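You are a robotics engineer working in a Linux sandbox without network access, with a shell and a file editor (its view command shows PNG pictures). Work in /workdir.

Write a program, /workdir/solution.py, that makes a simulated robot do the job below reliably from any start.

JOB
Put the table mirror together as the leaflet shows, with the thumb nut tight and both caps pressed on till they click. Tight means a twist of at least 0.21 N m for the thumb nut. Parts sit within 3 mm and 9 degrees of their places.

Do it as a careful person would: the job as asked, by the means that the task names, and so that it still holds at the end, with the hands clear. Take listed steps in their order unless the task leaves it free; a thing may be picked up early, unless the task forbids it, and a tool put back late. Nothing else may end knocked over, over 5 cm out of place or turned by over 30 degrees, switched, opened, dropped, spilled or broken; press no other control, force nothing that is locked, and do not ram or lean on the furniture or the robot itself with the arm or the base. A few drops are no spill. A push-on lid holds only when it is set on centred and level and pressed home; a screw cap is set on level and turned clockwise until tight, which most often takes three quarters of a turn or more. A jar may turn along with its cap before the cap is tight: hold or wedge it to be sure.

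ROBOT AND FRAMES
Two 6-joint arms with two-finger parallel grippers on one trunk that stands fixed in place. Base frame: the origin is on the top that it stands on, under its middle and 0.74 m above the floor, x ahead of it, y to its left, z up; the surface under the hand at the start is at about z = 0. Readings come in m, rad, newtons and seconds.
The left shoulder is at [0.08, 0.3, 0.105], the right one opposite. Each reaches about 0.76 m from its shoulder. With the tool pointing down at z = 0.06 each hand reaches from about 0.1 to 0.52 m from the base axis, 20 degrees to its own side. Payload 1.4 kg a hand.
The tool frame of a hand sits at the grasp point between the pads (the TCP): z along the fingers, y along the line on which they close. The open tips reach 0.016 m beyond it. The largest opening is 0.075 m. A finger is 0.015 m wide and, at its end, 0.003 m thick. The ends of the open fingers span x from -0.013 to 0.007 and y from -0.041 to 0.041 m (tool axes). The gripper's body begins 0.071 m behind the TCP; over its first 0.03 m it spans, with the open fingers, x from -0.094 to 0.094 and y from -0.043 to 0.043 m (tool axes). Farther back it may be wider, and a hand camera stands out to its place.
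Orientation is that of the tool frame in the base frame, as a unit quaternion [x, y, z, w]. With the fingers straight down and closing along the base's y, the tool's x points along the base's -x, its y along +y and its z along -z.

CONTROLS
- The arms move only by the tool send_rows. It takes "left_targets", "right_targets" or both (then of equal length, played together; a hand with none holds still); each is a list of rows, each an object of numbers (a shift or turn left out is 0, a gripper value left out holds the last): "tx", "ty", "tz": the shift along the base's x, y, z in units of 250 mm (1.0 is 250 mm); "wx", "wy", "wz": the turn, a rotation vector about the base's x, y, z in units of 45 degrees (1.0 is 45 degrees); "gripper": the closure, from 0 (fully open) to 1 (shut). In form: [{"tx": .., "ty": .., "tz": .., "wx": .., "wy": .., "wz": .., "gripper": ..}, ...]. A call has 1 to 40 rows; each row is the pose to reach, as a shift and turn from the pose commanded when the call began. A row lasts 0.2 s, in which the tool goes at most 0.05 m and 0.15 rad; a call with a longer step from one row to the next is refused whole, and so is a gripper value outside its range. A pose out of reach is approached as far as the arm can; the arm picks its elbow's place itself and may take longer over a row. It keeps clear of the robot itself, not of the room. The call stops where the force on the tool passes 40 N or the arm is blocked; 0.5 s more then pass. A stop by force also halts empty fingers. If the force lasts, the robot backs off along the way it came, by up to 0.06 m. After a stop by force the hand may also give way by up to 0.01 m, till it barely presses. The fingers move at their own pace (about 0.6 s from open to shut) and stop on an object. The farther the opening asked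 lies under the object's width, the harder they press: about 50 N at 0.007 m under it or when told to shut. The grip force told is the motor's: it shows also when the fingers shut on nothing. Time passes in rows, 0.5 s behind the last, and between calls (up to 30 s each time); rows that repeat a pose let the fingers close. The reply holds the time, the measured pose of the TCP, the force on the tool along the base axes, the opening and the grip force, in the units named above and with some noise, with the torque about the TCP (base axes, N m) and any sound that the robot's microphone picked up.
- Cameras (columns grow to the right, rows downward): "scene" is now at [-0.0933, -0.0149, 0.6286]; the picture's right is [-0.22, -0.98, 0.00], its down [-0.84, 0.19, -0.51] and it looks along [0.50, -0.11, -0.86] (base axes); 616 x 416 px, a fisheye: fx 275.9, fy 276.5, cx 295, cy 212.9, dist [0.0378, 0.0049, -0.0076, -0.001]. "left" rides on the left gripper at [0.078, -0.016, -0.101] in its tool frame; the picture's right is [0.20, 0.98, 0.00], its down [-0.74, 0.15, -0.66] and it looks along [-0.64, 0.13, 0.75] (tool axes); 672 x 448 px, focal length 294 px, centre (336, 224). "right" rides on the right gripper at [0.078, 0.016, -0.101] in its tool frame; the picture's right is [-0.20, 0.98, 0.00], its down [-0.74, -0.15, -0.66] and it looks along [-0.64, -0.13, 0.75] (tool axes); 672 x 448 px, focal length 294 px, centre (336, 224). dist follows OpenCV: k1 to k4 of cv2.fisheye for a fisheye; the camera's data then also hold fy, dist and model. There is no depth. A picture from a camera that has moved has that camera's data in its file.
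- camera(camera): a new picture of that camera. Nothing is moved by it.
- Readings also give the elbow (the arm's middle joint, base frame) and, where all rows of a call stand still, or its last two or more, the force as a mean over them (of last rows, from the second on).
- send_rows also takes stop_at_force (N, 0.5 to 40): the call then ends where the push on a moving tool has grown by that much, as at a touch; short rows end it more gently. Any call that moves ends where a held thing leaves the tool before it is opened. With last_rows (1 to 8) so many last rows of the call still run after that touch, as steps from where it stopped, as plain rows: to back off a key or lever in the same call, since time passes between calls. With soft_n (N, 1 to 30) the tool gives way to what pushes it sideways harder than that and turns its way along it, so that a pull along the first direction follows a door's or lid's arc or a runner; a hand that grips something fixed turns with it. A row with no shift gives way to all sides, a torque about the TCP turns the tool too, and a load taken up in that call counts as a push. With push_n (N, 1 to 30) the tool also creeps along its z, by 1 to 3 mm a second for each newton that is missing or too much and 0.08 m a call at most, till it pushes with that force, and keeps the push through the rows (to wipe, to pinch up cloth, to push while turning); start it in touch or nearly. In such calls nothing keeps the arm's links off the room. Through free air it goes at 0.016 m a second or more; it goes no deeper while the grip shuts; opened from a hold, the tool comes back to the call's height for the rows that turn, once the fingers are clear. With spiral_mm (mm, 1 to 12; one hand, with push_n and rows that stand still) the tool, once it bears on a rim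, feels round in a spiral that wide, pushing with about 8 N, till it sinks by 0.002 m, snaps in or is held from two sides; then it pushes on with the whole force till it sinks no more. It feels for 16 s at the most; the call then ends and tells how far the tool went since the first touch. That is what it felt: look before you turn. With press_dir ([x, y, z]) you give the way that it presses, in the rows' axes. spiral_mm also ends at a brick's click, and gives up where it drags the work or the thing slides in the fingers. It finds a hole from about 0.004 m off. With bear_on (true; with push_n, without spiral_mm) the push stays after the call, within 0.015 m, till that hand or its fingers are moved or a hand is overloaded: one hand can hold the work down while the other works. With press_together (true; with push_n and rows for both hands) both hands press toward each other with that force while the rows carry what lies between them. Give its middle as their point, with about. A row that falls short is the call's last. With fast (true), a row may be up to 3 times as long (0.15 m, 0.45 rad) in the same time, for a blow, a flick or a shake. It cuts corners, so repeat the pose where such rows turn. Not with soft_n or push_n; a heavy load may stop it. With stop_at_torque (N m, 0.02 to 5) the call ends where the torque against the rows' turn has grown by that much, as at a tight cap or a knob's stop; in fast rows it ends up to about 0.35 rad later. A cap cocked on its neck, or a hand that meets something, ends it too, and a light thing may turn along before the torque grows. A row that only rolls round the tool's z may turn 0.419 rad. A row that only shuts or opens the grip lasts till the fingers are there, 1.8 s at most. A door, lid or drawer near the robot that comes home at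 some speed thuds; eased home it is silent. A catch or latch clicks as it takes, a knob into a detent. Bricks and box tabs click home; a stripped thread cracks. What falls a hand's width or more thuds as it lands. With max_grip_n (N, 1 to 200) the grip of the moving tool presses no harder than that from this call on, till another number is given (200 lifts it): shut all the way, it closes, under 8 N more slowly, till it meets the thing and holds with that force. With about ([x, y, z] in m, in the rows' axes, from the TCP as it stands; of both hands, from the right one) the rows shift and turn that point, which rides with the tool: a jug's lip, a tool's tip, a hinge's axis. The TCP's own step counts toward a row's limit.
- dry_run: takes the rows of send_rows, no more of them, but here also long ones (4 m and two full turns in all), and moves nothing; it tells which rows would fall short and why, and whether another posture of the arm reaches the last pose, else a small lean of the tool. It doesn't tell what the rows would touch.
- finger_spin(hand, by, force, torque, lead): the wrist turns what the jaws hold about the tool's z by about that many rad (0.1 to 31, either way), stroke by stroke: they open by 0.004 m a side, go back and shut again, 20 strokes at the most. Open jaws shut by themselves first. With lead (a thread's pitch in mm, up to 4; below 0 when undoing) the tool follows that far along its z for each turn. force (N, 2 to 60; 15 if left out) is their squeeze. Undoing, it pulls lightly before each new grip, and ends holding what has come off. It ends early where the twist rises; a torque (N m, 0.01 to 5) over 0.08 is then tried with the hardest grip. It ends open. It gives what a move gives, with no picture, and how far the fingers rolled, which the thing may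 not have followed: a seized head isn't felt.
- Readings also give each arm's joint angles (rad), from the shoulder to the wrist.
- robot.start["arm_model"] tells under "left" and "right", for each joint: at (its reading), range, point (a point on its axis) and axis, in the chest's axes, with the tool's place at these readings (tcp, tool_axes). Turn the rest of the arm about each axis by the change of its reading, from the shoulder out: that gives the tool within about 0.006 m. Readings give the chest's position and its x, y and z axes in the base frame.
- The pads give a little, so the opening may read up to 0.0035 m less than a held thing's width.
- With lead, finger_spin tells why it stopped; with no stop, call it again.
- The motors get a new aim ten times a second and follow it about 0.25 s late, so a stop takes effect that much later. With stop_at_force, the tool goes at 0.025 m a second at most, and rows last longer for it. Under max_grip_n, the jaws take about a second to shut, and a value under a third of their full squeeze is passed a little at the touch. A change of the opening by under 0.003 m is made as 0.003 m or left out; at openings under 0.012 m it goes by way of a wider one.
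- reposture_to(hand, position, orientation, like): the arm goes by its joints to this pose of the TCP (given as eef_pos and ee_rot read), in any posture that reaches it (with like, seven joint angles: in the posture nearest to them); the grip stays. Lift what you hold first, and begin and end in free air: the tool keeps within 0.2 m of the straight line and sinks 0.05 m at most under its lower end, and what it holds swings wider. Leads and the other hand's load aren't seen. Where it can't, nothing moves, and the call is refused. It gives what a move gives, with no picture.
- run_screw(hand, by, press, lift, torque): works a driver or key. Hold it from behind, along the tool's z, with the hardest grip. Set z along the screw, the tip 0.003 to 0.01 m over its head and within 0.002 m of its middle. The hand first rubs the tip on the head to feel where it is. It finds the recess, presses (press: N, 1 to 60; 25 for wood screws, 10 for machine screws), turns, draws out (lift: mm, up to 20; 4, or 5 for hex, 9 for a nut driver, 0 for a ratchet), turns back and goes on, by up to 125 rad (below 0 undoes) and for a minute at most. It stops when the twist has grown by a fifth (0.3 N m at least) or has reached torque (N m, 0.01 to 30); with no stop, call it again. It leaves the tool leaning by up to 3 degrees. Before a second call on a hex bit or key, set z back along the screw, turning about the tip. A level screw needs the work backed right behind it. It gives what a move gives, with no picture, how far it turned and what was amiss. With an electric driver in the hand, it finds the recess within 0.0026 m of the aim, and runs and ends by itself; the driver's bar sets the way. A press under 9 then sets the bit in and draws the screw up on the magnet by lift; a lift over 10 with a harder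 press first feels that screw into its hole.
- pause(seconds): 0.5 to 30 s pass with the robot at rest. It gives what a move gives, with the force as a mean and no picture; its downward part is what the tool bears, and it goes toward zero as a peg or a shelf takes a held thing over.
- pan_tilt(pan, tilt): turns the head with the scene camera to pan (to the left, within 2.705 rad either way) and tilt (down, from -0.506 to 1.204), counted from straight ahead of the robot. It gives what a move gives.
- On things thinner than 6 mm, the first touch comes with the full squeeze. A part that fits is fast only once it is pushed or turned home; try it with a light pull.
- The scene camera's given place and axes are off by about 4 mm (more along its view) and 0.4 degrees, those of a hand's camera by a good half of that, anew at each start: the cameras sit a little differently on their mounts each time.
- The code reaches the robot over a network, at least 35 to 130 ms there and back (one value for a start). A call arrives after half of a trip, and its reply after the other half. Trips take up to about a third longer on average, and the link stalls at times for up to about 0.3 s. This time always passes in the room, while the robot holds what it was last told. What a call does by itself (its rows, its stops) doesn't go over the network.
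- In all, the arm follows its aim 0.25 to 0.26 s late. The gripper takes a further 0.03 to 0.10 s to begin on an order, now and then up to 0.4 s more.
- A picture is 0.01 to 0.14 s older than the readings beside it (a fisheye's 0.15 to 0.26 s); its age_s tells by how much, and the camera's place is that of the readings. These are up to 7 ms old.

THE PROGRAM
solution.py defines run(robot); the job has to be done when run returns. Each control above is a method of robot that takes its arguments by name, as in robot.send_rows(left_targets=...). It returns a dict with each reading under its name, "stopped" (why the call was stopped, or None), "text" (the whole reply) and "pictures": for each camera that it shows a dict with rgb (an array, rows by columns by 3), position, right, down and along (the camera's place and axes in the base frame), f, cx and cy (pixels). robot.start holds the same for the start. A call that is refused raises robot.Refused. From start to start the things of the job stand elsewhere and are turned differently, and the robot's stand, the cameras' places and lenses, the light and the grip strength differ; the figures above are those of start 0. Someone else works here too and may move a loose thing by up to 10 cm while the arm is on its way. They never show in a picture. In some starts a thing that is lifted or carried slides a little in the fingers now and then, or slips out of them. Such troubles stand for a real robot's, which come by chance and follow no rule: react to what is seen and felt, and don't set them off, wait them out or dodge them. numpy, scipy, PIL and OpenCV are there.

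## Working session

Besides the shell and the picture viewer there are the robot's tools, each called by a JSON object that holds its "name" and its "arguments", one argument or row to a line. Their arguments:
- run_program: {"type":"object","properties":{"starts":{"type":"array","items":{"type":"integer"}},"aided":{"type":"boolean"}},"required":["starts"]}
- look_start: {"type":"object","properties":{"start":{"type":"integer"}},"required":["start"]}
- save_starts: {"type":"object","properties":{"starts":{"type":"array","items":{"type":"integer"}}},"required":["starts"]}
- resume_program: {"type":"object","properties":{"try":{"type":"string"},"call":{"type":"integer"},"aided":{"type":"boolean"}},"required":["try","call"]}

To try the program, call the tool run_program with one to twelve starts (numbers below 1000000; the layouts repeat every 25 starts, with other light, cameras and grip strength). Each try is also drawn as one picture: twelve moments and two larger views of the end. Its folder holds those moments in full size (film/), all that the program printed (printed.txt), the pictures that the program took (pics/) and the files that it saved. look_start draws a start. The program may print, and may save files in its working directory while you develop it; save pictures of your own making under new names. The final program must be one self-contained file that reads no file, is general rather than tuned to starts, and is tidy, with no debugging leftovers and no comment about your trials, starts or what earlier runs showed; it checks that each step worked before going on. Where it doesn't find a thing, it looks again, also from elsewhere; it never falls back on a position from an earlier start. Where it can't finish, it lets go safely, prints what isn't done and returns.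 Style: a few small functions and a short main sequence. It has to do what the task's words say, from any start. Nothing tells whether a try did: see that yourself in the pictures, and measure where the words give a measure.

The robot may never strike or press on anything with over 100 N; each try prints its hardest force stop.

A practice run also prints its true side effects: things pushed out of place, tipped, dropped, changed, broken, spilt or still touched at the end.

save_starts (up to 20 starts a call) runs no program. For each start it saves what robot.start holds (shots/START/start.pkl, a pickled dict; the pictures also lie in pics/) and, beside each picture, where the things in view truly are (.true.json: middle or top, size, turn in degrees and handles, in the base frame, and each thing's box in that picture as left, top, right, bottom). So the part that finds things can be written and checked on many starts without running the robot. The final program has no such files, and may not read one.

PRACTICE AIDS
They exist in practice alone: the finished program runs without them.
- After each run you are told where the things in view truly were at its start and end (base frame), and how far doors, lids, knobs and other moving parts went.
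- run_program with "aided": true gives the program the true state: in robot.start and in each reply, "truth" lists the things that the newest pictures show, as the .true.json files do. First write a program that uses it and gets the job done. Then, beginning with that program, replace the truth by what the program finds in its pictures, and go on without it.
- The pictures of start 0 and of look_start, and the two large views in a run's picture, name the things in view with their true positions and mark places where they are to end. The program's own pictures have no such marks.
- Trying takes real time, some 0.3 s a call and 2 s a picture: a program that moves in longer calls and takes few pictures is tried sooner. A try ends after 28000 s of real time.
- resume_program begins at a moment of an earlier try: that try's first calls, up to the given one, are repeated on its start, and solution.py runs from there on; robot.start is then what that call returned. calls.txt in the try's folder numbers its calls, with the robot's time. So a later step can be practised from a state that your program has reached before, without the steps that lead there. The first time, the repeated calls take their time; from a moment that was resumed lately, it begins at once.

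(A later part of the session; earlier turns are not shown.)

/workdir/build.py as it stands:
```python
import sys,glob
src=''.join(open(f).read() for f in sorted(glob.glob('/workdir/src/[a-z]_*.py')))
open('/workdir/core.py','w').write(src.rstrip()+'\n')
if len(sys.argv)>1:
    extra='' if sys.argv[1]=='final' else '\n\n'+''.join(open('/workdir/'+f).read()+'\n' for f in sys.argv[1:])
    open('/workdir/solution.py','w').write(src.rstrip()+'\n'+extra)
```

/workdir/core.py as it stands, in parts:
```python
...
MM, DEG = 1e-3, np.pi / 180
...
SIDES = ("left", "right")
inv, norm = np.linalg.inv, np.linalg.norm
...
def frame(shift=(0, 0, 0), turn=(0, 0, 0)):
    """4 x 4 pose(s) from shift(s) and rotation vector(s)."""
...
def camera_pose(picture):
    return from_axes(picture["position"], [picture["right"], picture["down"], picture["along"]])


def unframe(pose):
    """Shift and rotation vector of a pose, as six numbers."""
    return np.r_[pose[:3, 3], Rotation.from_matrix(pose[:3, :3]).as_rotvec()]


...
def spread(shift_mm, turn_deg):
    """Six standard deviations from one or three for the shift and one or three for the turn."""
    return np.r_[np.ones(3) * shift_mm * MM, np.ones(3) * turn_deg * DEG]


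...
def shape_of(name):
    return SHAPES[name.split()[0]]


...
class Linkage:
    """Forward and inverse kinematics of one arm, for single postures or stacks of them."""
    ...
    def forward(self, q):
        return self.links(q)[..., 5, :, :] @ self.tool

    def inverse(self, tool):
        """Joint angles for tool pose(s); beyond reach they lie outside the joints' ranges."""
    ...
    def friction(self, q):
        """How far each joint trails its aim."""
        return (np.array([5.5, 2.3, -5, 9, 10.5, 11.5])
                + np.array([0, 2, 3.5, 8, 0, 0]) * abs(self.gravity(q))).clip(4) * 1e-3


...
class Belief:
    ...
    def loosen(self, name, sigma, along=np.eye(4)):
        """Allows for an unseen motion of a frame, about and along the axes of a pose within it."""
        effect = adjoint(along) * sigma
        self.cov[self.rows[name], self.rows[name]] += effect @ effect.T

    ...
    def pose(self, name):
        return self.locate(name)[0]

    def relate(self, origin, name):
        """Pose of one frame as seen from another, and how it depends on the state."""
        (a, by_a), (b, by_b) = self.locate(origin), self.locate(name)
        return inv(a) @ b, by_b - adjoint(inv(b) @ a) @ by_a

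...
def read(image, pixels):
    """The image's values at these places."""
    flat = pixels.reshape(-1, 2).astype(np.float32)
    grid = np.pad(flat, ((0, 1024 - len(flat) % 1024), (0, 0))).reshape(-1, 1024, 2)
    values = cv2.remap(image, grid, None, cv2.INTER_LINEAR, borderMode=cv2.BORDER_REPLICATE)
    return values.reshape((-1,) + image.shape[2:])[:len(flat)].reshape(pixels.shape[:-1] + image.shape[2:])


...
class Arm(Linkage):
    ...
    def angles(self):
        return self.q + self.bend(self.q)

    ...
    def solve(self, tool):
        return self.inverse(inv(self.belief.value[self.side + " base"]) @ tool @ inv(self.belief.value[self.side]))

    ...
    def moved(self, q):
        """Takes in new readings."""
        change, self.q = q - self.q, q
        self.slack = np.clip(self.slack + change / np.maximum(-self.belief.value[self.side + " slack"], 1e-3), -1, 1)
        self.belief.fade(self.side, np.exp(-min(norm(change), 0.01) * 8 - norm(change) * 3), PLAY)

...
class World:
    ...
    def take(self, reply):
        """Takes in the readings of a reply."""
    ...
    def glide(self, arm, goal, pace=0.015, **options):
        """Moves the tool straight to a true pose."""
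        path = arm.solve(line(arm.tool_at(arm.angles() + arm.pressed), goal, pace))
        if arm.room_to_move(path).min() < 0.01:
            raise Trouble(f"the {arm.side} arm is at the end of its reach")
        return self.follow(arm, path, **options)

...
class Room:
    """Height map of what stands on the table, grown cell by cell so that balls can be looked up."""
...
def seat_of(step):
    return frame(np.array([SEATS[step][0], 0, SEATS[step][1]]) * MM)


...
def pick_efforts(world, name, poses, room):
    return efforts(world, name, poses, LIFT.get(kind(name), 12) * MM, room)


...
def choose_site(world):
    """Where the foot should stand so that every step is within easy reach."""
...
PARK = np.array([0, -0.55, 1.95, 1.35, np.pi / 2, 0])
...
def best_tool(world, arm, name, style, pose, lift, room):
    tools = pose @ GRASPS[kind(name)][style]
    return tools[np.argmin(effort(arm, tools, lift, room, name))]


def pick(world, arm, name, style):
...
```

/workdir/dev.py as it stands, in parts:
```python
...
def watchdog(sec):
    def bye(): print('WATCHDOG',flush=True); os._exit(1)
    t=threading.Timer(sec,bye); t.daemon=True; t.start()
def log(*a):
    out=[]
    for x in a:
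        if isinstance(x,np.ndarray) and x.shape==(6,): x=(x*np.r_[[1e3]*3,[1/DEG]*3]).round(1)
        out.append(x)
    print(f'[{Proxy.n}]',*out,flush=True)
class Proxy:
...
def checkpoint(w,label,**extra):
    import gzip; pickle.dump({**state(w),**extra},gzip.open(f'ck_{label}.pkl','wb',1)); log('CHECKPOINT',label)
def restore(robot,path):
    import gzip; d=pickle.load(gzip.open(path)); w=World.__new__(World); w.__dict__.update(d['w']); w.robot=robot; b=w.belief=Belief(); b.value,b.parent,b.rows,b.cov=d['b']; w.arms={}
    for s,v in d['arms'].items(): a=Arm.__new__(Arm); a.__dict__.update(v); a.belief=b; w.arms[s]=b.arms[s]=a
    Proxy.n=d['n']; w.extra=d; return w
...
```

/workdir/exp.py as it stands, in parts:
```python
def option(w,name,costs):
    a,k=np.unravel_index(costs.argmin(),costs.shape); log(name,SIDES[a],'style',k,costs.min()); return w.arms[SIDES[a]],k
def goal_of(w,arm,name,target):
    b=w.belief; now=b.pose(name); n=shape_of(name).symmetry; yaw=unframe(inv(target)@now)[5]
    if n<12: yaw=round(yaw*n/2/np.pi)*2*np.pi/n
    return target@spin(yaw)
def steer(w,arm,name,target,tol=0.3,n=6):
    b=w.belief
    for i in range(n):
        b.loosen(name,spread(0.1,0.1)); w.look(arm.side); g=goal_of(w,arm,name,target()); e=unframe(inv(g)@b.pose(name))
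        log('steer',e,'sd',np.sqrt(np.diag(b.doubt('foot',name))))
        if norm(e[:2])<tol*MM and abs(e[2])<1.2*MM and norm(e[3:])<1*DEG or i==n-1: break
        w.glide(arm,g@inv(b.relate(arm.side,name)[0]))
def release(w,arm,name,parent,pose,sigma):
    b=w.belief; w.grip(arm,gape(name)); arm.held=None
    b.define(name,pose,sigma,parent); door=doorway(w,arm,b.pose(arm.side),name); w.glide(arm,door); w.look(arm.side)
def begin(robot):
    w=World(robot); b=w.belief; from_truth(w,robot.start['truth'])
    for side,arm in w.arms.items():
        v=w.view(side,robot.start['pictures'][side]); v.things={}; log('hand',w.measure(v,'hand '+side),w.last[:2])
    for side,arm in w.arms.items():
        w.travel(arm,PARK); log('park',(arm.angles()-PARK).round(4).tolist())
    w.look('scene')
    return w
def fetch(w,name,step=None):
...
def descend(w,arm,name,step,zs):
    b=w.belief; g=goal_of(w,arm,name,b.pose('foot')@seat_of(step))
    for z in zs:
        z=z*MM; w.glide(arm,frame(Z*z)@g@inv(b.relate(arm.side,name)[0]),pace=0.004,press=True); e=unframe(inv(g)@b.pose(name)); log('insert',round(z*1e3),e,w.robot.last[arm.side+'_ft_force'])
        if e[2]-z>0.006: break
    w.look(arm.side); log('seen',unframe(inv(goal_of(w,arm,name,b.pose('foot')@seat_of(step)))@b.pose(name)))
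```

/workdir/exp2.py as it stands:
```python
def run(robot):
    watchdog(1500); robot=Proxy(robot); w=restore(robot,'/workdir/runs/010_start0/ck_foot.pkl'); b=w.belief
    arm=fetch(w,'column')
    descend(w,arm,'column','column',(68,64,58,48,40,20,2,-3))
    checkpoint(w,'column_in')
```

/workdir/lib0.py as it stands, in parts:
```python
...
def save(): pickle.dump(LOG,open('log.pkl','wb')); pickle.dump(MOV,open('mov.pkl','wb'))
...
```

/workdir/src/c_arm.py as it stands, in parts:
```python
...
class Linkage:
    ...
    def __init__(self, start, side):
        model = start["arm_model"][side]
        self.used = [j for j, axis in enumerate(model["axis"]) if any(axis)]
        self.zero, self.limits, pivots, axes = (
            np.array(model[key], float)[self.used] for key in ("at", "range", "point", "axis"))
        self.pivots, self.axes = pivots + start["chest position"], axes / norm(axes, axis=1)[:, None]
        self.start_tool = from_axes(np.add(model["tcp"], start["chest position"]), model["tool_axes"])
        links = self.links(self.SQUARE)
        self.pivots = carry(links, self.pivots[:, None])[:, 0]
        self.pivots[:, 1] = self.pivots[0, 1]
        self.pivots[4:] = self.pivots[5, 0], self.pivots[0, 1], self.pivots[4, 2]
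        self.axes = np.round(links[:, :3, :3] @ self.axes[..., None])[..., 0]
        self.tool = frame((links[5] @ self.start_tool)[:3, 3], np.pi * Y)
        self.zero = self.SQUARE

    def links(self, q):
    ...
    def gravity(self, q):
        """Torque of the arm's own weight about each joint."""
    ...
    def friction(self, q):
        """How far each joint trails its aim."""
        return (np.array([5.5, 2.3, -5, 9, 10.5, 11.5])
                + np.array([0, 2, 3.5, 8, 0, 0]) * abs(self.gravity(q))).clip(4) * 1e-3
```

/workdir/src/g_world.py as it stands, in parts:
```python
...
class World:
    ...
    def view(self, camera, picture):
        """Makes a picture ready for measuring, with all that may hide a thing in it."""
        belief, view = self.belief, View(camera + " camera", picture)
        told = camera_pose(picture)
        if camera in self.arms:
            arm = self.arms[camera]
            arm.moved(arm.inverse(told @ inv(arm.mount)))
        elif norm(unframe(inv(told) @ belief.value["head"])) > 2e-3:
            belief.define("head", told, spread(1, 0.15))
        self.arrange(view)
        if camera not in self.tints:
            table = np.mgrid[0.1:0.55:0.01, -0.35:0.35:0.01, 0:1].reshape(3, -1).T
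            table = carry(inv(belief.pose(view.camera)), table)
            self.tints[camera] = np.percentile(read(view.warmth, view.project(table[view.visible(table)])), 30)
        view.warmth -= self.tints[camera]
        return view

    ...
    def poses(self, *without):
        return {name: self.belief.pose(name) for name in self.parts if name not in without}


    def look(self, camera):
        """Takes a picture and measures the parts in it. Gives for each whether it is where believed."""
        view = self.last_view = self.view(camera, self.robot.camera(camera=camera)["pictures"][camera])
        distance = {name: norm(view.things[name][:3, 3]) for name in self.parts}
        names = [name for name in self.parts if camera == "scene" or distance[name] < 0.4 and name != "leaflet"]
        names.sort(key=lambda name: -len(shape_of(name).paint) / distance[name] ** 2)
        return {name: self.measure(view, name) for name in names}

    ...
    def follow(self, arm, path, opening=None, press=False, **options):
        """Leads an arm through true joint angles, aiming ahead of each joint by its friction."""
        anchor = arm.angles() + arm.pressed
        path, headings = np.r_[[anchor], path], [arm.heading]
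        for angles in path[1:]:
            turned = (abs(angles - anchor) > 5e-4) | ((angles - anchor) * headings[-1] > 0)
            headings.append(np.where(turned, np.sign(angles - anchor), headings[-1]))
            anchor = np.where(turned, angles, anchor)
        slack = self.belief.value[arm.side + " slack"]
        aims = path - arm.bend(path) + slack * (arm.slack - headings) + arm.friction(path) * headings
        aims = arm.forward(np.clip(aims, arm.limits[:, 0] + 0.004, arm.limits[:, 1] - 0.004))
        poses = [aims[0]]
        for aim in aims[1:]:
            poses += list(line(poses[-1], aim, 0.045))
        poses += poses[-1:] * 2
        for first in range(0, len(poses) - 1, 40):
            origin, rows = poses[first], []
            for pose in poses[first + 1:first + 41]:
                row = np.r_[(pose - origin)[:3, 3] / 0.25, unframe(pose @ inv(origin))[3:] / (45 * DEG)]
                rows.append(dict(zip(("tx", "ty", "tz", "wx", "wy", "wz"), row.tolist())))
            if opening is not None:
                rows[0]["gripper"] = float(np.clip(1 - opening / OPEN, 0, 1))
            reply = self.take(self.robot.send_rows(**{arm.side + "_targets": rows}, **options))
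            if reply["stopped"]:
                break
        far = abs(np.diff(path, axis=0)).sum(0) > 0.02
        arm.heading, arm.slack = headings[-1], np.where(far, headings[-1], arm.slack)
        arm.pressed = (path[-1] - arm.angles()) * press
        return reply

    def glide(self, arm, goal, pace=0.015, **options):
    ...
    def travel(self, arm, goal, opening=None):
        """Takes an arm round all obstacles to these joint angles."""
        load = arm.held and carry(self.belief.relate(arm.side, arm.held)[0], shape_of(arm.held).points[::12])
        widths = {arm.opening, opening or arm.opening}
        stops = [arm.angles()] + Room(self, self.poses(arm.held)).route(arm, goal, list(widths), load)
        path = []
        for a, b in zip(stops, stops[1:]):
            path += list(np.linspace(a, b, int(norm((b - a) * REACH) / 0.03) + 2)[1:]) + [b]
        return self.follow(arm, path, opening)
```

{"name": "resume_program", "arguments": {
  "try": "010_start0",
  "call": 26,
  "aided": true
}}

```text
start 0: the program ran to its end; ended at 98 s after 41 calls; force stops 0; side effects: tm column is still touched; picture: runs/011_start0/film.png
truly, at the start (base frame, m): mirror foot middle [0.185, -0.196, 0.044], turned -16.0 degrees; cream column middle [0.365, -0.129, 0.025], turned -31.0 degrees; crossbar middle [0.136, 0.051, 0.016], turned -50.0 degrees; forked post middle [0.243, 0.035, 0.059], turned -45.0 degrees; forked post middle [0.289, -0.012, 0.059], turned -45.0 degrees; round mirror middle [0.591, -0.314, 0.08], turned -45.0 degrees; thumb nut middle [0.469, -0.347, 0.008], turned -103.0 degrees; post cap middle [0.487, -0.452, 0.009], turned -33.0 degrees; post cap middle [0.393, -0.305, 0.009], turned -77.0 degrees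; leaflet middle [0.563, 0.046, 0.133], turned -47.0 degrees
truly, at the end (base frame, m): mirror foot middle [0.124, -0.076, 0.044], turned 90.0 degrees; cream column middle [0.124, -0.077, 0.041], turned -1.0 degrees; crossbar middle [0.136, 0.051, 0.016], turned -50.0 degrees; forked post middle [0.243, 0.035, 0.059], turned -45.0 degrees; forked post middle [0.289, -0.012, 0.059], turned -45.0 degrees; round mirror middle [0.591, -0.314, 0.08], turned -45.0 degrees; thumb nut middle [0.469, -0.347, 0.008], turned -103.0 degrees; post cap middle [0.487, -0.452, 0.009], turned -33.0 degrees; leaflet middle [0.563, 0.046, 0.133], turned -47.0 degrees
[26] column right style 1 1.1958494905966397
[28] look r !col 0.05/171 mir 0.90/33 cap2 0.94/135 nut 0.89/96
[30] look s lea 0.98/236 foo 0.91/112 !cro 0.49/138 hol 0.77/79 !pos1 0.67/37 !pos2 0.43/39 rac 0.83/107 !mir 0.58/30 !col 0.00/37 cap2 0.77/31 nut 0.85/25
[30] RELOCATE column [441. -74.   0.   0.   0. -37.]
[32] look r rac 0.97/20 col 0.93/173
[35] look r col 0.79/205
[35] pick err [-2.2 -0.9  2.5  0.1 -0.5  0.3]
[37] look r col 0.85/210
[37] pick err [-0.4  2.6  0.3 -0.1  0.3 -1.1]
[39] look r col 0.86/209
[39] pick err [ 0.9 -1.3  1.1 -0.1  0.1  0.5]
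[41] look r col 0.85/211
[41] pick err [-1.6  1.1 -1.2 -0.1 -0.1 -0.2]
[43] width 0.0245
[44] look r col 0.91/133
[44] in hand [ 1.3 -0.1  0.9 -0.   0.  -1. ]
[46] look r col 0.94/132
[46] in hand [ 1.2 -0.1  1.  -0.1  0.1 -1.3]
[48] look r foo 0.98/114 !col 0.42/131 cro 0.87/126 hol 0.87/121 !pos2 0.57/159
[48] steer [ 1.9 -4.9  6.9 -0.5 -0.7 -0. ] sd [0.3 0.5 0.5 0.3 0.3 1.7]
[50] look r foo 0.99/109 !col 0.39/131 cro 0.82/127 hol 0.86/124 pos2 0.68/145 pos1 0.76/29
[50] steer [-0.5  0.6  1.1  0.4 -0.1 -0. ] sd [0.3 0.5 0.5 0.3 0.3 1.6]
[52] look r foo 0.98/111 !col 0.38/130 cro 0.84/127 hol 0.85/122 !pos2 0.59/162
[52] steer [ 1.2 -0.8  0.3  0.1 -0.  -0. ] sd [0.3 0.5 0.5 0.4 0.3 1.6]
[54] look r foo 0.99/111 !col 0.40/130 cro 0.79/126 hol 0.86/123 pos2 0.72/146 !pos1 0.73/26
[54] steer [-1.7  0.7 -0.5 -0.2  0.1 -0. ] sd [0.3 0.5 0.5 0.4 0.3 1.6]
[56] look r foo 0.99/111 !col 0.39/131 cro 0.82/128 hol 0.85/122 !pos2 0.59/154
[56] steer [ 1.1 -0.3 -0.6 -0.1  0.1 -0. ] sd [0.3 0.5 0.5 0.4 0.3 1.6]
[58] look r foo 0.98/111 !col 0.38/130 cro 0.83/125 hol 0.87/121 pos2 0.73/146
[58] steer [-0.  -0.  -0.6 -0.2  0.1 -0. ] sd [0.3 0.5 0.5 0.4 0.3 1.6]
[58] CHECKPOINT column_above
[59] insert 68 [ 0.2  2.4 69.  -0.  -0.   0. ] [2.5, 2.2, 2.5]
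[60] insert 64 [-0.1  1.8 64.6 -0.1  0.  -0.1] [1.2, 2.7, 1.9]
[61] insert 58 [-0.1  1.9 58.6 -0.1 -0.1  0. ] [1.3, 1.7, 1.4]
[62] insert 48 [-0.2  1.4 48.3 -0.3 -0.2  0.1] [1.9, 0.0, 1.6]
[63] insert 40 [-0.1  1.5 41.4 -0.2 -0.3 -0. ] [0.6, 0.8, 0.8]
[64] insert 20 [ 0.3  2.2 21.8  0.1 -0.3  0. ] [1.4, -0.4, 2.2]
[65] insert 2 [ 0.   1.4  5.5  0.1 -0.4  0. ] [1.6, -0.3, 7.1]
[66] insert -3 [-0.   1.5  5.2  0.1 -0.5  0. ] [0.4, 0.7, 11.5]
[67] look r foo 0.95/143 cro 0.93/69 hol 0.94/95 !pos2 0.58/125 !col 0.59/121
[67] seen [ 0.1  0.1  5.4  0.2 -0.4 -0. ]
[67] CHECKPOINT column_in
```

```bash
cd /workdir; cat > ovs.py <<'E'
import sys,glob
from PIL import Image,ImageDraw
run=glob.glob(f'/workdir/runs/{sys.argv[1]}*')[0]; ns=sys.argv[2].split(','); crop=eval(sys.argv[3]) if len(sys.argv)>3 else (300,150,1044,850); sc=float(sys.argv[4]) if len(sys.argv)>4 else 1
w,h=int((crop[2]-crop[0])*sc),int((crop[3]-crop[1])*sc); nc=max(1,min(len(ns),1600//w))
im=Image.new('RGB',(w*nc,h*((len(ns)-1)//nc+1)))
for k,n in enumerate(ns):
    a=Image.open(f'{run}/ov_{int(n):03d}.jpg').crop(crop).resize((w,h),Image.BICUBIC); ImageDraw.Draw(a).text((3,3),n,fill='yellow'); im.paste(a,(w*(k%nc),h*(k//nc)))
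im.save('/tmp/a.png')
E
python ovs.py 011 46,48; cat > movs.py <<'E'
import sys,glob,numpy as np
np.set_printoptions(precision=1,suppress=True,linewidth=200,formatter={'float':lambda x:f'{x:6.1f}'})
for f in glob.glob(f'/workdir/runs/{sys.argv[1]}*/mov.txt'):
  for l in open(f):
    d={k:np.array(v) for k,v in eval(l).items()}
    print(d['n'],'P' if d['press'] else ' ','want',((d['goal']-d['a0'])*1e3).clip(-99,99),''.join('R' if a!=b else '.' for a,b in zip(d['h0'],d['h1'])),'over',(d['a1']-d['goal'])*d['h1']*1e3,'fr',(d['fr']*1e3).round().astype(int))
E
python movs.py 011
```

```text
27   want [ -99.0   99.0  -70.5  -99.0   67.7   99.0] .R.R.R over [  -5.8   27.0   38.6  -34.3  -12.6   10.4] fr [ 6 12 13  9 10 12]
29   want [ -99.0  -99.0   99.0   99.0  -59.3  -99.0] .RRR.R over [  -9.2    4.8    1.2   -0.8   -3.7   -0.9] fr [ 6 16 13 11 10 12]
31   want [  99.0   99.0  -99.0  -99.0  -49.4  -99.0] RRRR.. over [   1.6    8.6    5.0   -2.7    1.6   -0.2] fr [ 6  4 13 13 10 12]
34   want [   0.1   42.0   78.7  -99.0    6.4    6.2] ..R.RR over [   0.8   -0.0   -3.7  -11.0    2.3    2.3] fr [ 6 22 14 11 10 12]
36   want [  -1.8    4.0    1.9  -14.8   -0.5    3.9] R...R. over [   4.1   -0.5   -1.1    2.9    0.4    6.8] fr [ 6 22 13 11 10 12]
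38   want [   7.7    5.8   -8.9    8.5    0.9  -11.5] R.RRRR over [   3.4    0.9    8.4    5.0    2.0    4.9] fr [ 6 22 14 11 10 12]
40   want [  -4.4    0.8    3.8   -3.0   -2.1    4.3] R.RRRR over [   0.1    2.5    1.2    0.9   -1.7   -1.1] fr [ 6 22 14 11 10 12]
42   want [   2.3    2.0   -9.3    6.1   -1.2   -0.6] R.RR.R over [  -0.5    2.9   10.4    4.3    0.2   -0.4] fr [ 6 22 13 11 10 12]
45   want [  -0.3   -6.8  -37.3   44.1   -0.1   -0.3] .R.... over [   0.3   -6.4    1.9   -1.3   -0.1   -0.3] fr [ 6 22 14 11 10 12]
47   want [  99.0  -99.0   99.0   99.0   42.2   99.0] ..R..R over [  -3.7   -2.3   -7.6    8.7   -9.3    7.0] fr [ 6 22 14 11 10 12]
49   want [   0.8    8.3   21.4  -35.0  -13.5    4.4] .R.R.. over [   1.6    2.1   -5.5    1.9   -1.2   -4.4] fr [ 6  9 14 11 10 12]
51   want [  -2.9    5.2   -0.1    1.6   -0.9   -2.8] R..R.R over [   5.8    4.8   -3.5   -0.1   -0.1    6.0] fr [ 6  9 14 11 10 12]
53   want [   6.4    3.3   -1.3   -0.7    1.8    6.1] R.RRRR over [   4.5   12.2    8.6   -0.8    4.4    7.4] fr [ 6  9 14 11 10 12]
55   want [  -7.1   -4.5    2.0   -0.8   -1.0   -7.0] RRR.RR over [   3.5   -9.6   -4.2    0.9    2.4    6.8] fr [ 6  9 14 11 10 12]
57   want [   6.0   -2.6   -0.5    0.6    2.9    5.5] R..RRR over [  -0.3  -11.0   -5.8    0.4    2.3    4.5] fr [ 6  9 14 11 10 12]
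59 P want [   0.6   -4.9   29.3  -27.9    0.7    0.5] ...R.. over [   1.9   -9.6  -11.7   -2.4    0.9    1.0] fr [ 6  9 14 11 10 12]
60 P want [  -1.7   -9.9   27.4  -17.7   -0.8   -0.9] ...... over [   2.0   -8.8   -9.5   -2.6    0.9    3.2] fr [ 6  9 14 11 10 12]
61 P want [  -1.7   -8.8   33.2  -26.0   -0.8   -2.9] ...... over [   4.1   -9.5  -10.0   -2.7    2.9    3.3] fr [ 6  9 14 11 10 12]
62 P want [  -3.6   -8.5   48.6  -42.2   -2.8   -2.8] .R.... over [   6.9    9.3   -8.9   -3.4    6.5    4.1] fr [ 6  9 14 11 10 12]
63 P want [  -6.5   -7.3   38.9  -35.2   -6.4   -3.7] ...... over [   6.5    7.0  -11.4   -6.1    6.8    4.9] fr [ 6  9 14 11 10 12]
64 P want [  -5.5    2.5   83.9  -88.0   -6.5   -3.9] ...... over [   6.2    4.7  -10.7   -3.5    7.0    4.4] fr [ 6  9 14 11 10 12]
65 P want [  -5.3   10.0   72.1  -79.3   -6.7   -3.6] ...... over [   7.9   -0.9  -13.3  -11.4    8.9    5.2] fr [ 6  9 14 11 10 12]
66 P want [  -7.7    6.1   29.7  -32.8   -8.8   -4.9] ...... over [   8.2   -6.4  -28.3  -31.0    9.0    5.4] fr [ 6  9 13 11 10 12]
```

View /tmp/a.png

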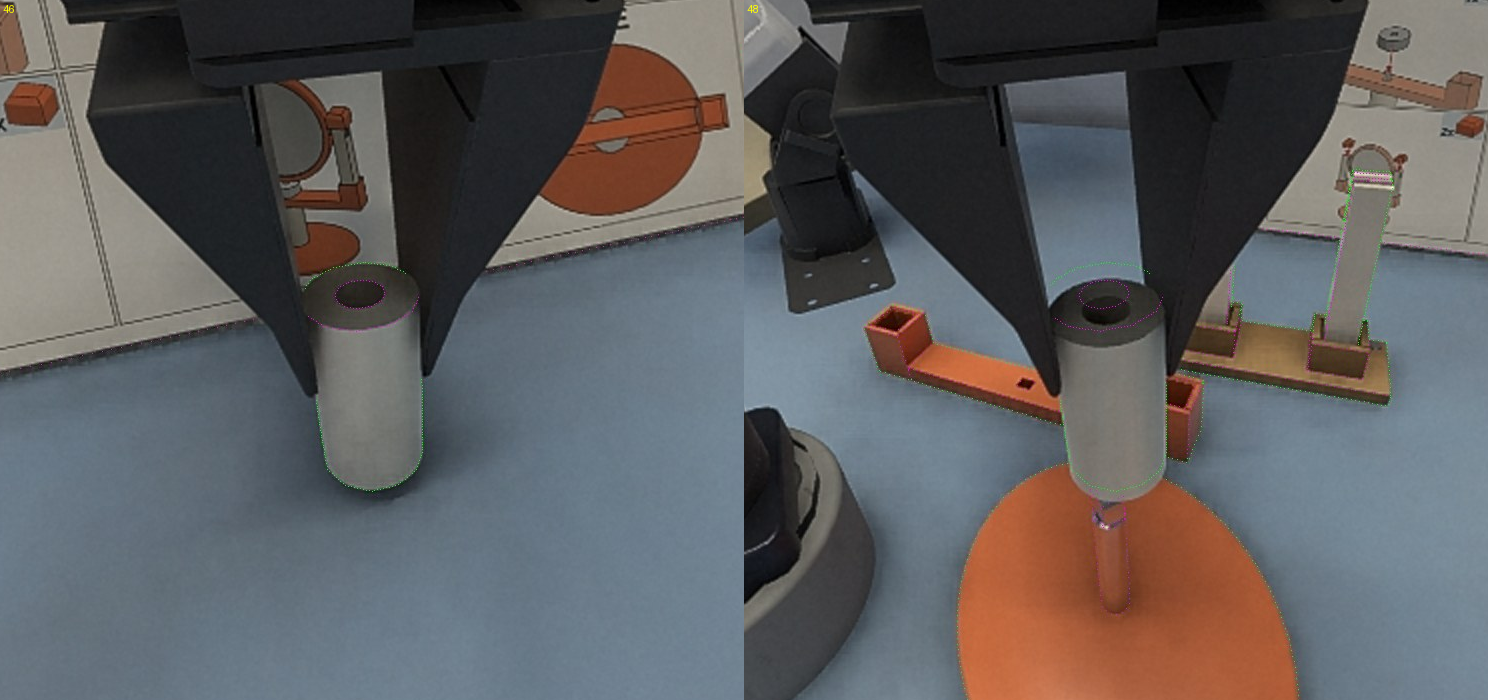

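```bash
cd /workdir; cat > exp3.py <<'E'
def run(robot):
    watchdog(900); robot=Proxy(robot); w=restore(robot,'/workdir/runs/010_start0/ck_foot.pkl'); b=w.belief; arm=w.arms['right']
    w.glide(arm,frame([0.03,0.02,0.02])@b.pose('right')); aim=arm.q+arm.friction(arm.q)*arm.heading; q0=arm.q.copy(); a0=aim.copy(); print(arm.heading,q0)
    def rd(tag,o):
        w.take(o); print(tag,f"{o['t']:.1f}",((aim-a0)*1e3).round().astype(int),((arm.q-q0)*1e3).round(1),(np.array(o['right_joint angles'])[arm.used]*1e3-q0*1e3).round().astype(int))
    def send(new,n=3):
        nonlocal aim
        A,B=arm.forward(aim),arm.forward(new); r=np.r_[(B-A)[:3,3]/0.25,unframe(B@inv(A))[3:]/(45*DEG)]; aim=new
        rd('move',robot.send_rows(right_targets=[dict(zip(("tx","ty","tz","wx","wy","wz"),r.tolist()))]*n))
    for i in range(3): rd('paus',robot.pause(seconds=1))
    T=camera_pose(robot.camera(camera='right')['pictures']['right']); print('cam',((arm.inverse(T@inv(arm.mount))-q0)*1e3).round(1))
    for i in range(3): send(aim)
    h=arm.heading.copy()
    for s in [1]*3+[-1]*12+[1]*12: send(aim+h*s*0.005)
    for i in range(3): rd('paus',robot.pause(seconds=2))
    for s in [-1,1,-1,1]:
        send(aim+h*s*0.04); rd('paus',robot.pause(seconds=1))
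    T=camera_pose(robot.camera(camera='right')['pictures']['right']); print('cam',((arm.inverse(T@inv(arm.mount))-q0)*1e3).round(1))
    o=robot.last
    rd('repo',robot.reposture_to(hand='right',position=o['right_eef_pos'],orientation=o['right_ee_rot'])); print(robot.last['text'])
E
python build.py dev.py exp.py exp3.py
```

```text
(no output)
```

{"name": "resume_program", "arguments": {
  "try": "010_start0",
  "call": 26
}}

```text
start 0: the program ran to its end; ended at 105 s after 48 calls; force stops 0; side effects: none; picture: runs/012_start0/film.png
truly, at the start (base frame, m): mirror foot middle [0.185, -0.196, 0.044], turned -16.0 degrees; cream column middle [0.365, -0.129, 0.025], turned -31.0 degrees; crossbar middle [0.136, 0.051, 0.016], turned -50.0 degrees; forked post middle [0.243, 0.035, 0.059], turned -45.0 degrees; forked post middle [0.289, -0.012, 0.059], turned -45.0 degrees; round mirror middle [0.591, -0.314, 0.08], turned -45.0 degrees; thumb nut middle [0.469, -0.347, 0.008], turned -103.0 degrees; post cap middle [0.487, -0.452, 0.009], turned -33.0 degrees; post cap middle [0.393, -0.305, 0.009], turned -77.0 degrees; leaflet middle [0.563, 0.046, 0.133], turned -47.0 degrees
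truly, at the end (base frame, m): mirror foot middle [0.124, -0.076, 0.044], turned 90.0 degrees; crossbar middle [0.136, 0.051, 0.016], turned -50.0 degrees; forked post middle [0.243, 0.035, 0.059], turned -45.0 degrees; forked post middle [0.289, -0.012, 0.059], turned -45.0 degrees; round mirror middle [0.591, -0.314, 0.08], turned -45.0 degrees; leaflet middle [0.563, 0.046, 0.133], turned -47.0 degrees
79.2 [ 10 -10  10 -10  10  10] [ 13.  -10.2   9.5 -14.3  27.   10. ] [ 12 -11  11 -15  27   9]
move 80.3 [ 5 -5  5 -5  5  5] [ 2.5 -1.3  1.4 -4.1 19.9  6.5] [ 3 -2  1 -3 20  7]
move 81.5 [0 0 0 0 0 0] [ 2.2  0.6 -0.9 -1.7 19.9  6.2] [ 3  0  1 -3 20  7]
move 82.8 [-5  5 -5  5 -5 -5] [-2.8  8.3 -8.7  6.4 12.9 -0.8] [ -2   8 -10   8  13   0]
move 84.0 [-10  10 -10  10 -10 -10] [-11.1  11.8 -13.4  11.6   5.9 -10.1] [-11  10 -11  11   6 -10]
move 85.2 [-15  15 -15  15 -15 -15] [-11.2  12.  -13.6  11.6   5.9 -12.2] [-11  10 -11  11   6 -12]
paus 87.7 [-15  15 -15  15 -15 -15] [-11.5  11.3 -13.8  10.5   6.  -10.5] [-13  10 -13  11   6 -12]
paus 90.3 [-15  15 -15  15 -15 -15] [-12.1  11.9 -14.7  10.9   6.  -11.1] [-13  10 -13  11   6 -12]
paus 92.9 [-15  15 -15  15 -15 -15] [-12.8  12.  -14.9  10.9   6.  -11.8] [-13  12 -15  11   6 -12]
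move 94.1 [ 25 -25  25 -25  25  25] [12.5  8.1 -2.5 -5.6 15.9  3.5] [13  7 -1 -6 16  4]
paus 95.7 [ 25 -25  25 -25  25  25] [13.3  6.1 -0.3 -9.8 18.   4.3] [ 13   7  -1 -10  18   4]
move 96.9 [-15  15 -15  15 -15 -15] [-13.7  18.6 -21.   17.5  -0.1 -15.7] [-13  17 -18  16   0 -15]
paus 98.5 [-15  15 -15  15 -15 -15] [-13.6  17.1 -20.   15.9  -0.1 -15.6] [-13  17 -20  16   0 -15]
move 99.7 [ 25 -25  25 -25  25  25] [16.9  9.  -4.2 -4.8 15.9  6.9] [17  7 -1 -6 16  7]
paus 101.3 [ 25 -25  25 -25  25  25] [18.   8.6 -3.1 -5.5 18.   8. ] [17  7 -1 -6 18  7]
move 102.5 [-15  15 -15  15 -15 -15] [-17.4  19.7 -21.3  15.5  -1.  -14.4] [-18  17 -18  15  -1 -15]
paus 104.1 [-15  15 -15  15 -15 -15] [-17.7  21.4 -23.2  18.8  -1.  -14.7] [-18  19 -18  16  -1 -15]
cam [-22.9   8.9  -9.   15.9  -5.9 -21. ]
repo 105.0 [-15  15 -15  15 -15 -15] [-16.7  19.6 -22.1  16.6  -0.1 -15.7] [-16  17 -18  15   0 -15]
t: 105.0
left_eef_pos: [0.2226, 0.3022, 0.1914]
left_ee_rot: [-0.001, 0.981, 0.004, 0.192]
left_ft_force: [0.1, -0.1, 0.5]
left_moment: [-0.06, -0.01, -0.04]
left_grip_width: 0.0749
left_finger_force: 0.1
left_joint angles: [-0.005, -0.552, 0.0, 1.953, 1.354, 1.578, -0.005]
left_elbow: [-0.058, 0.2991, 0.33]
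right_eef_pos: [0.1544, -0.0429, 0.141]
right_ee_rot: [0.907, -0.42, -0.013, -0.018]
right_ft_force: [-0.1, -0.4, 0.2]
right_moment: [0.0, -0.01, -0.04]
right_grip_width: 0.0302
right_finger_force: 0.1
right_joint angles: [1.339, 0.061, 0.0, 1.695, 1.346, 1.553, -0.937]
right_elbow: [0.0681, -0.2649, 0.3691]
chest position: [-0.0, -0.0001, 0.1049]
chest axes: [[1.0, 0.0, 0.0], [0.0, 1.0, 0.0], [0.0, 0.0, 1.0]]
head pan, tilt: [-0.222, 1.03]
```

```bash
cd /workdir; head -24 runs/012_start0/printed.txt
```

```text
[-1.  1. -1.  1. -1. -1.] [ 1.35  0.04  1.71  1.33  1.55 -0.92]
paus 45.8 [0 0 0 0 0 0] [-0.3  0.1 -0.5  0.4 -0.  -0.3] [-1  0 -1  1  0 -1]
paus 47.4 [0 0 0 0 0 0] [-0.6  0.6 -1.4  0.8 -0.  -0.6] [-1  0 -1  1  0 -1]
paus 49.0 [0 0 0 0 0 0] [-0.5  1.  -2.2  1.2 -0.  -0.5] [-1  0 -1  1  0 -1]
cam [-5.9 -9.1  6.9  2.6 -3.6 -7.3]
move 50.3 [0 0 0 0 0 0] [-0.8  1.4 -1.4  0.1 -0.  -0.8] [-1  1 -3  2  0 -1]
move 51.5 [0 0 0 0 0 0] [-0.9  1.5 -1.6  0.1 -0.  -2.9] [-1  1 -3  2  0 -3]
move 52.7 [0 0 0 0 0 0] [-0.8  3.8 -4.2  2.5 -0.  -2.8] [-1  3 -3  2  0 -3]
move 53.9 [-5  5 -5  5 -5 -5] [-1.1  3.9 -5.2  3.3 -0.1 -3.1] [-1  3 -3  2  0 -3]
move 55.1 [-10  10 -10  10 -10 -10] [ -5.6  15.5 -18.   14.5  -0.   -6.6] [ -6  14 -15  13   0  -7]
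move 56.3 [-15  15 -15  15 -15 -15] [-14.3  16.2 -18.8  14.6  -1.   -9.3] [-15  15 -18  15  -1 -10]
move 57.5 [-10  10 -10  10 -10 -10] [-12.2  16.2 -19.1  14.9  -0.  -11.2] [-13  15 -18  15   0 -12]
move 58.7 [-5  5 -5  5 -5 -5] [-11.5  15.5 -18.1  12.6   0.   -8.5] [-13  15 -18  13   0 -10]
move 59.9 [0 0 0 0 0 0] [ -6.9  16.5 -19.3  12.8   2.   -8.9] [ -8  15 -18  13   2 -10]
move 61.1 [ 5 -5  5 -5  5  5] [ -4.4  15.8 -19.5  11.7   1.9  -8.4] [ -4  15 -18  11   2  -8]
move 62.3 [ 10 -10  10 -10  10  10] [  3.4  16.2 -18.8  10.7   7.   -7.6] [  3  15 -18  11   7  -8]
move 63.5 [ 15 -15  15 -15  15  15] [  3.7  16.1 -18.7  10.7   7.   -7.3] [  3  15 -18  11   7  -8]
move 64.7 [ 20 -20  20 -20  20  20] [12.4 15.2 -8.9  2.7 14.   2.4] [12 15 -8  2 14  2]
move 65.9 [ 25 -25  25 -25  25  25] [17.   9.7 -5.5 -3.2 19.9  4. ] [17  8 -4 -3 20  4]
move 67.1 [ 30 -30  30 -30  30  30] [ 22.8   1.1   5.2 -12.4  27.   11.8] [ 22   1   6 -13  27  11]
move 68.3 [ 35 -35  35 -35  35  35] [ 22.8   0.2   6.6 -13.8  27.   11.8] [ 22   0   6 -13  27  11]
move 69.5 [ 40 -40  40 -40  40  40] [ 30.4  -6.   13.8 -19.7  33.9  19.4] [ 31  -7  15 -20  34  20]
move 70.7 [ 45 -45  45 -45  45  45] [ 36.7 -11.3  16.1 -25.8  40.   28.7] [ 36 -13  17 -25  40  28]
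move 71.9 [ 40 -40  40 -40  40  40] [ 36.1 -11.8  16.9 -26.   38.9  27.1] [ 36 -13  17 -25  39  27]
```

```bash
cd /workdir; cat > /tmp/t.py <<'E'
import sys,time,pickle; sys.path.insert(0,'/workdir')
from core import *
np.set_printoptions(precision=2,suppress=True,linewidth=170)
st=pickle.load(open('/workdir/shots/5/start.pkl','rb'))
for run in ('007_start5','009_start30','009_start55'):
  L=pickle.load(open(f'/workdir/runs/{run}/log.pkl','rb'))
  for side in SIDES:
    K=Linkage(st,side); D=[l for l in L if l['side']==side]
    T=np.array([K.forward(l['q']) for l in D]); dp=np.array([l['p'] for l in D])-T[:,:3,3]; T[:,:3,3]+=dp
    C=np.array([camera_pose(l['pic']) for l in D]); M=np.array([unframe(inv(t)@c) for t,c in zip(T,C)])
    A=np.vstack([np.c_[t[:3,:3],np.eye(3)] for t in T]); y=(C-T)[:,:3,3].ravel(); x=np.linalg.lstsq(A,y,rcond=None)[0]
    print(run,side,'fk err',dp.std(0)*1e3,'mount sd',M.std(0)*1e3,'\n   mount+world',x*1e3,'res',(y-A@x).reshape(-1,3).std(0)*1e3)
    M0=frame(turn=M[:,3:].mean(0)); y=np.array([unframe(c@inv(t@M0))[3:] for t,c in zip(T,C)]).ravel(); x=np.linalg.lstsq(A,y,rcond=None)[0]
    print('   rot',x*1e3,'res',(y-A@x).reshape(-1,3).std(0)*1e3,unframe(frame(turn=x[:3])@M0)[3:]*1e3)
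for s in range(6):
    st=pickle.load(open(f'/workdir/shots/{s}/start.pkl','rb')); print([unframe(inv(Linkage(st,side).start_tool)@camera_pose(st['pictures'][side]))*1e3 for side in SIDES])
E
timeout 100 python /tmp/t.py; sed -n 25,32p runs/012_start0/printed.txt
```

```text
007_start5 left fk err [0.24 0.17 0.2 ] mount sd [ 1.    1.72  0.31  4.34  6.46 14.01] 
   mount+world [  78.37  -16.19 -100.31    1.15    1.25   -0.72] res [0.79 0.92 0.39]
   rot [ 1.54 -0.24  4.29  2.55  0.66  4.63] res [ 2.63  3.24 14.65] [-598.77 -491.87 1307.75]
007_start5 right fk err [0.26 0.21 0.32] mount sd [ 2.06  1.51  1.96 11.54 11.16 11.23] 
   mount+world [ 78.95  16.85 -96.49  -0.22   1.23   4.92] res [1.6  1.56 1.3 ]
   rot [ 0.91  1.92 -5.2   4.01 -0.81 -4.7 ] res [ 9.84 10.06 10.66] [-518.2  -631.57 1685.35]
009_start30 left fk err [0.22 0.19 0.28] mount sd [0.4  0.22 0.17 1.66 1.85 1.19] 
   mount+world [  78.2   -16.2  -100.49    0.09   -0.62   -0.72] res [0.16 0.13 0.16]
   rot [ 0.66  1.1  -2.61 -0.3  -2.59 -2.35] res [0.87 0.96 0.97] [-599.44 -487.95 1304.01]
009_start30 right fk err [0.2  0.28 0.29] mount sd [0.97 0.39 0.26 2.94 2.08 1.06] 
   mount+world [  78.18   16.22 -100.6     0.79   -0.92    0.3 ] res [0.17 0.22 0.19]
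   rot [-1.42 -0.43 -3.05  0.32 -2.01 -3.98] res [0.99 0.85 0.9 ] [-515.57 -631.78 1688.01]
009_start55 left fk err [0.2  0.25 0.28] mount sd [0.44 0.63 0.21 0.95 1.46 1.03] 
   mount+world [  78.13  -16.23 -100.59   -0.6     0.     -0.78] res [0.19 0.15 0.2 ]
   rot [-0.71 -0.25  0.21 -0.25  1.53 -0.26] res [0.7  0.72 0.79] [-599.37 -488.06 1304.07]
009_start55 right fk err [0.23 0.22 0.24] mount sd [0.45 0.71 0.27 1.24 1.27 0.76] 
   mount+world [  78.16   16.23 -100.51   -1.04   -0.66    0.34] res [0.16 0.18 0.19]
   rot [ 0.59 -0.43 -0.91 -0.23  1.31 -0.73] res [0.92 0.89 0.59] [-514.99 -632.23 1689.63]
[array([  77.98,  -16.84,  -99.49, -597.73, -486.52, 1303.2 ]), array([  77.23,   14.93, -100.95, -512.53, -630.98, 1688.9 ])]
[array([  78.79,  -16.17,  -99.58, -597.96, -487.12, 1303.39]), array([  79.68,   15.83, -100.64, -513.  , -631.89, 1689.28])]
[array([  78.46,  -15.58,  -99.26, -598.99, -489.64, 1301.57]), array([  79.8 ,   17.01, -100.99, -514.79, -634.29, 1687.58])]
[array([  78.55,  -16.84,  -99.56, -599.44, -488.19, 1303.17]), array([  77.69,   14.92, -100.61, -514.78, -632.74, 1689.38])]
[array([  77.67,  -15.6 ,  -99.35, -599.18, -489.19, 1303.18]), array([  78.12,   17.99, -101.  , -514.51, -633.75, 1689.28])]
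[array([  78.32,  -15.16,  -99.34, -600.05, -486.6 , 1303.42]), array([  79.27,   17.46, -100.62, -515.55, -631.02, 1689.55])]
move 73.1 [ 35 -35  35 -35  35  35] [ 34.  -11.3  16.7 -25.4  39.   28. ] [ 33 -13  18 -25  39  27]
move 74.3 [ 30 -30  30 -30  30  30] [ 30.7 -11.9  16.8 -24.8  36.9  24.7] [ 31 -13  18 -25  37  25]
move 75.5 [ 25 -25  25 -25  25  25] [ 23.3 -12.1  17.  -24.9  34.9  24.3] [ 24 -13  18 -25  35  25]
move 76.8 [ 20 -20  20 -20  20  20] [ 23.5 -11.9  16.9 -22.   35.   22.5] [ 22 -13  18 -22  35  21]
move 77.9 [ 15 -15  15 -15  15  15] [ 20.1 -12.   16.7 -21.7  34.9  18.1] [ 20 -13  18 -22  35  18]
move 79.2 [ 10 -10  10 -10  10  10] [ 13.  -10.2   9.5 -14.3  27.   10. ] [ 12 -11  11 -15  27   9]
move 80.3 [ 5 -5  5 -5  5  5] [ 2.5 -1.3  1.4 -4.1 19.9  6.5] [ 3 -2  1 -3 20  7]
move 81.5 [0 0 0 0 0 0] [ 2.2  0.6 -0.9 -1.7 19.9  6.2] [ 3  0  1 -3 20  7]
```

```bash
cd /workdir; python - <<'E'
s=open('/workdir/src/g_world.py').read()
s=s.replace('''        if camera in self.arms:
            arm = self.arms[camera]
            arm.moved(arm.inverse(told @ inv(arm.mount)))
        elif norm(unframe(inv(told) @ belief.value["head"])) > 2e-3:''','''        if camera == "scene" and norm(unframe(inv(told) @ belief.value["head"])) > 2e-3:''')
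s=s.replace('''        far = abs(np.diff(path, axis=0)).sum(0) > 0.02
''','''        far = abs(np.diff(path, axis=0)).sum(0) > 0.02
        if not (press or arm.pressed.any() or reply["stopped"]) and abs(path - path[0]).max() < 0.2:
            overshoot = (arm.angles() - path[-1]) * headings[-1] * (headings[-1] * arm.heading < 0)
            arm.drag *= 1 - np.clip(0.2 * overshoot / arm.friction(path[-1]), -0.2, 0.2)
''')
s=s.replace('''        return self.follow(arm, path, opening)
''','''        reply = self.follow(arm, path, opening)
        if arm.held:
            self.belief.loosen(arm.held, spread([1.5, 0.1, 1.5], [0.3, 3, 0.3]), inv(self.belief.value[arm.held]))
            self.belief.loosen(arm.held, spread([0, 0, 4], 0))
        return reply
''')
open('/workdir/src/g_world.py','w').write(s)
s=open('/workdir/src/c_arm.py').read()
s=s.replace('''        self.zero = self.SQUARE
''','''        self.zero, self.drag = self.SQUARE, np.ones(6)
''').replace('''        return (np.array([5.5, 2.3, -5, 9, 10.5, 11.5])
                + np.array([0, 2, 3.5, 8, 0, 0]) * abs(self.gravity(q))).clip(4) * 1e-3''','''        load = np.array([0, 2, 1.5, 8, 0, 0]) * abs(self.gravity(q))
        return self.drag * (np.array([5, 5, 6, 9, 10, 10]) + load) * 1e-3''')
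open('/workdir/src/c_arm.py','w').write(s)
s=open('/workdir/exp.py').read()
s=s.replace('''    w.look('scene')
''','''    for side,arm in w.arms.items():
        for k in (1,-1,1,-1,1,0): w.follow(arm,[PARK+k*0.025])
        log('drag',arm.drag.round(2).tolist())
    w.look('scene')
''')
s+='''
def rest(w,arm,name,step):
    b=w.belief; n=shape_of(name).symmetry; pose=inv(b.pose('foot'))@goal_of(w,arm,name,b.pose('foot')@seat_of(step))
    b.loosen('foot',spread([2,2,0],[0,0,2]))
    release(w,arm,name,'foot',pose,spread(0.4,[0.5,0.5,1 if n<12 else 5])); log('rest',unframe(inv(pose)@b.value[name]))
def move_foot(w):
    b=w.belief; site=choose_site(w); log('site',unframe(site))
    room=Room(w,w.poses('foot'))
    arm,k=option(w,'foot',pick_efforts(w,'foot',b.pose('foot'),room)+pick_efforts(w,'foot',site,room))
    pick(w,arm,'foot',k)
    tool=best_tool(w,arm,'foot',k,site,0.012,room); w.travel(arm,arm.solve(frame(Z*0.012)@tool))
    steer(w,arm,'foot',lambda:frame(Z*0.005)@site,2,2)
    w.glide(arm,frame(-Z*0.002)@goal_of(w,arm,'foot',site)@inv(b.relate(arm.side,'foot')[0]),pace=0.003); e=unframe(b.pose('foot')); log('down',e)
    release(w,arm,'foot',None,frame(e[:3]*[1,1,0],Z*e[5]),spread([2,2,0.1],[0.1,0.1,2]))
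    checkpoint(w,'foot')
'''
open('/workdir/exp.py','w').write(s)
open('/workdir/exp2.py','w').write('''def run(robot):
    watchdog(1500); robot=Proxy(robot); w=begin(robot); b=w.belief
    move_foot(w)
    arm=fetch(w,'column')
    descend(w,arm,'column','column',(64,40,2,-3)); rest(w,arm,'column','column')
    checkpoint(w,'column_in')
    arm=fetch(w,'crossbar')
    descend(w,arm,'crossbar','crossbar',(17,11,6,2,-3))
    checkpoint(w,'crossbar_in')
''')
E
python build.py dev.py exp.py exp2.py
```

```text
(no output)
```

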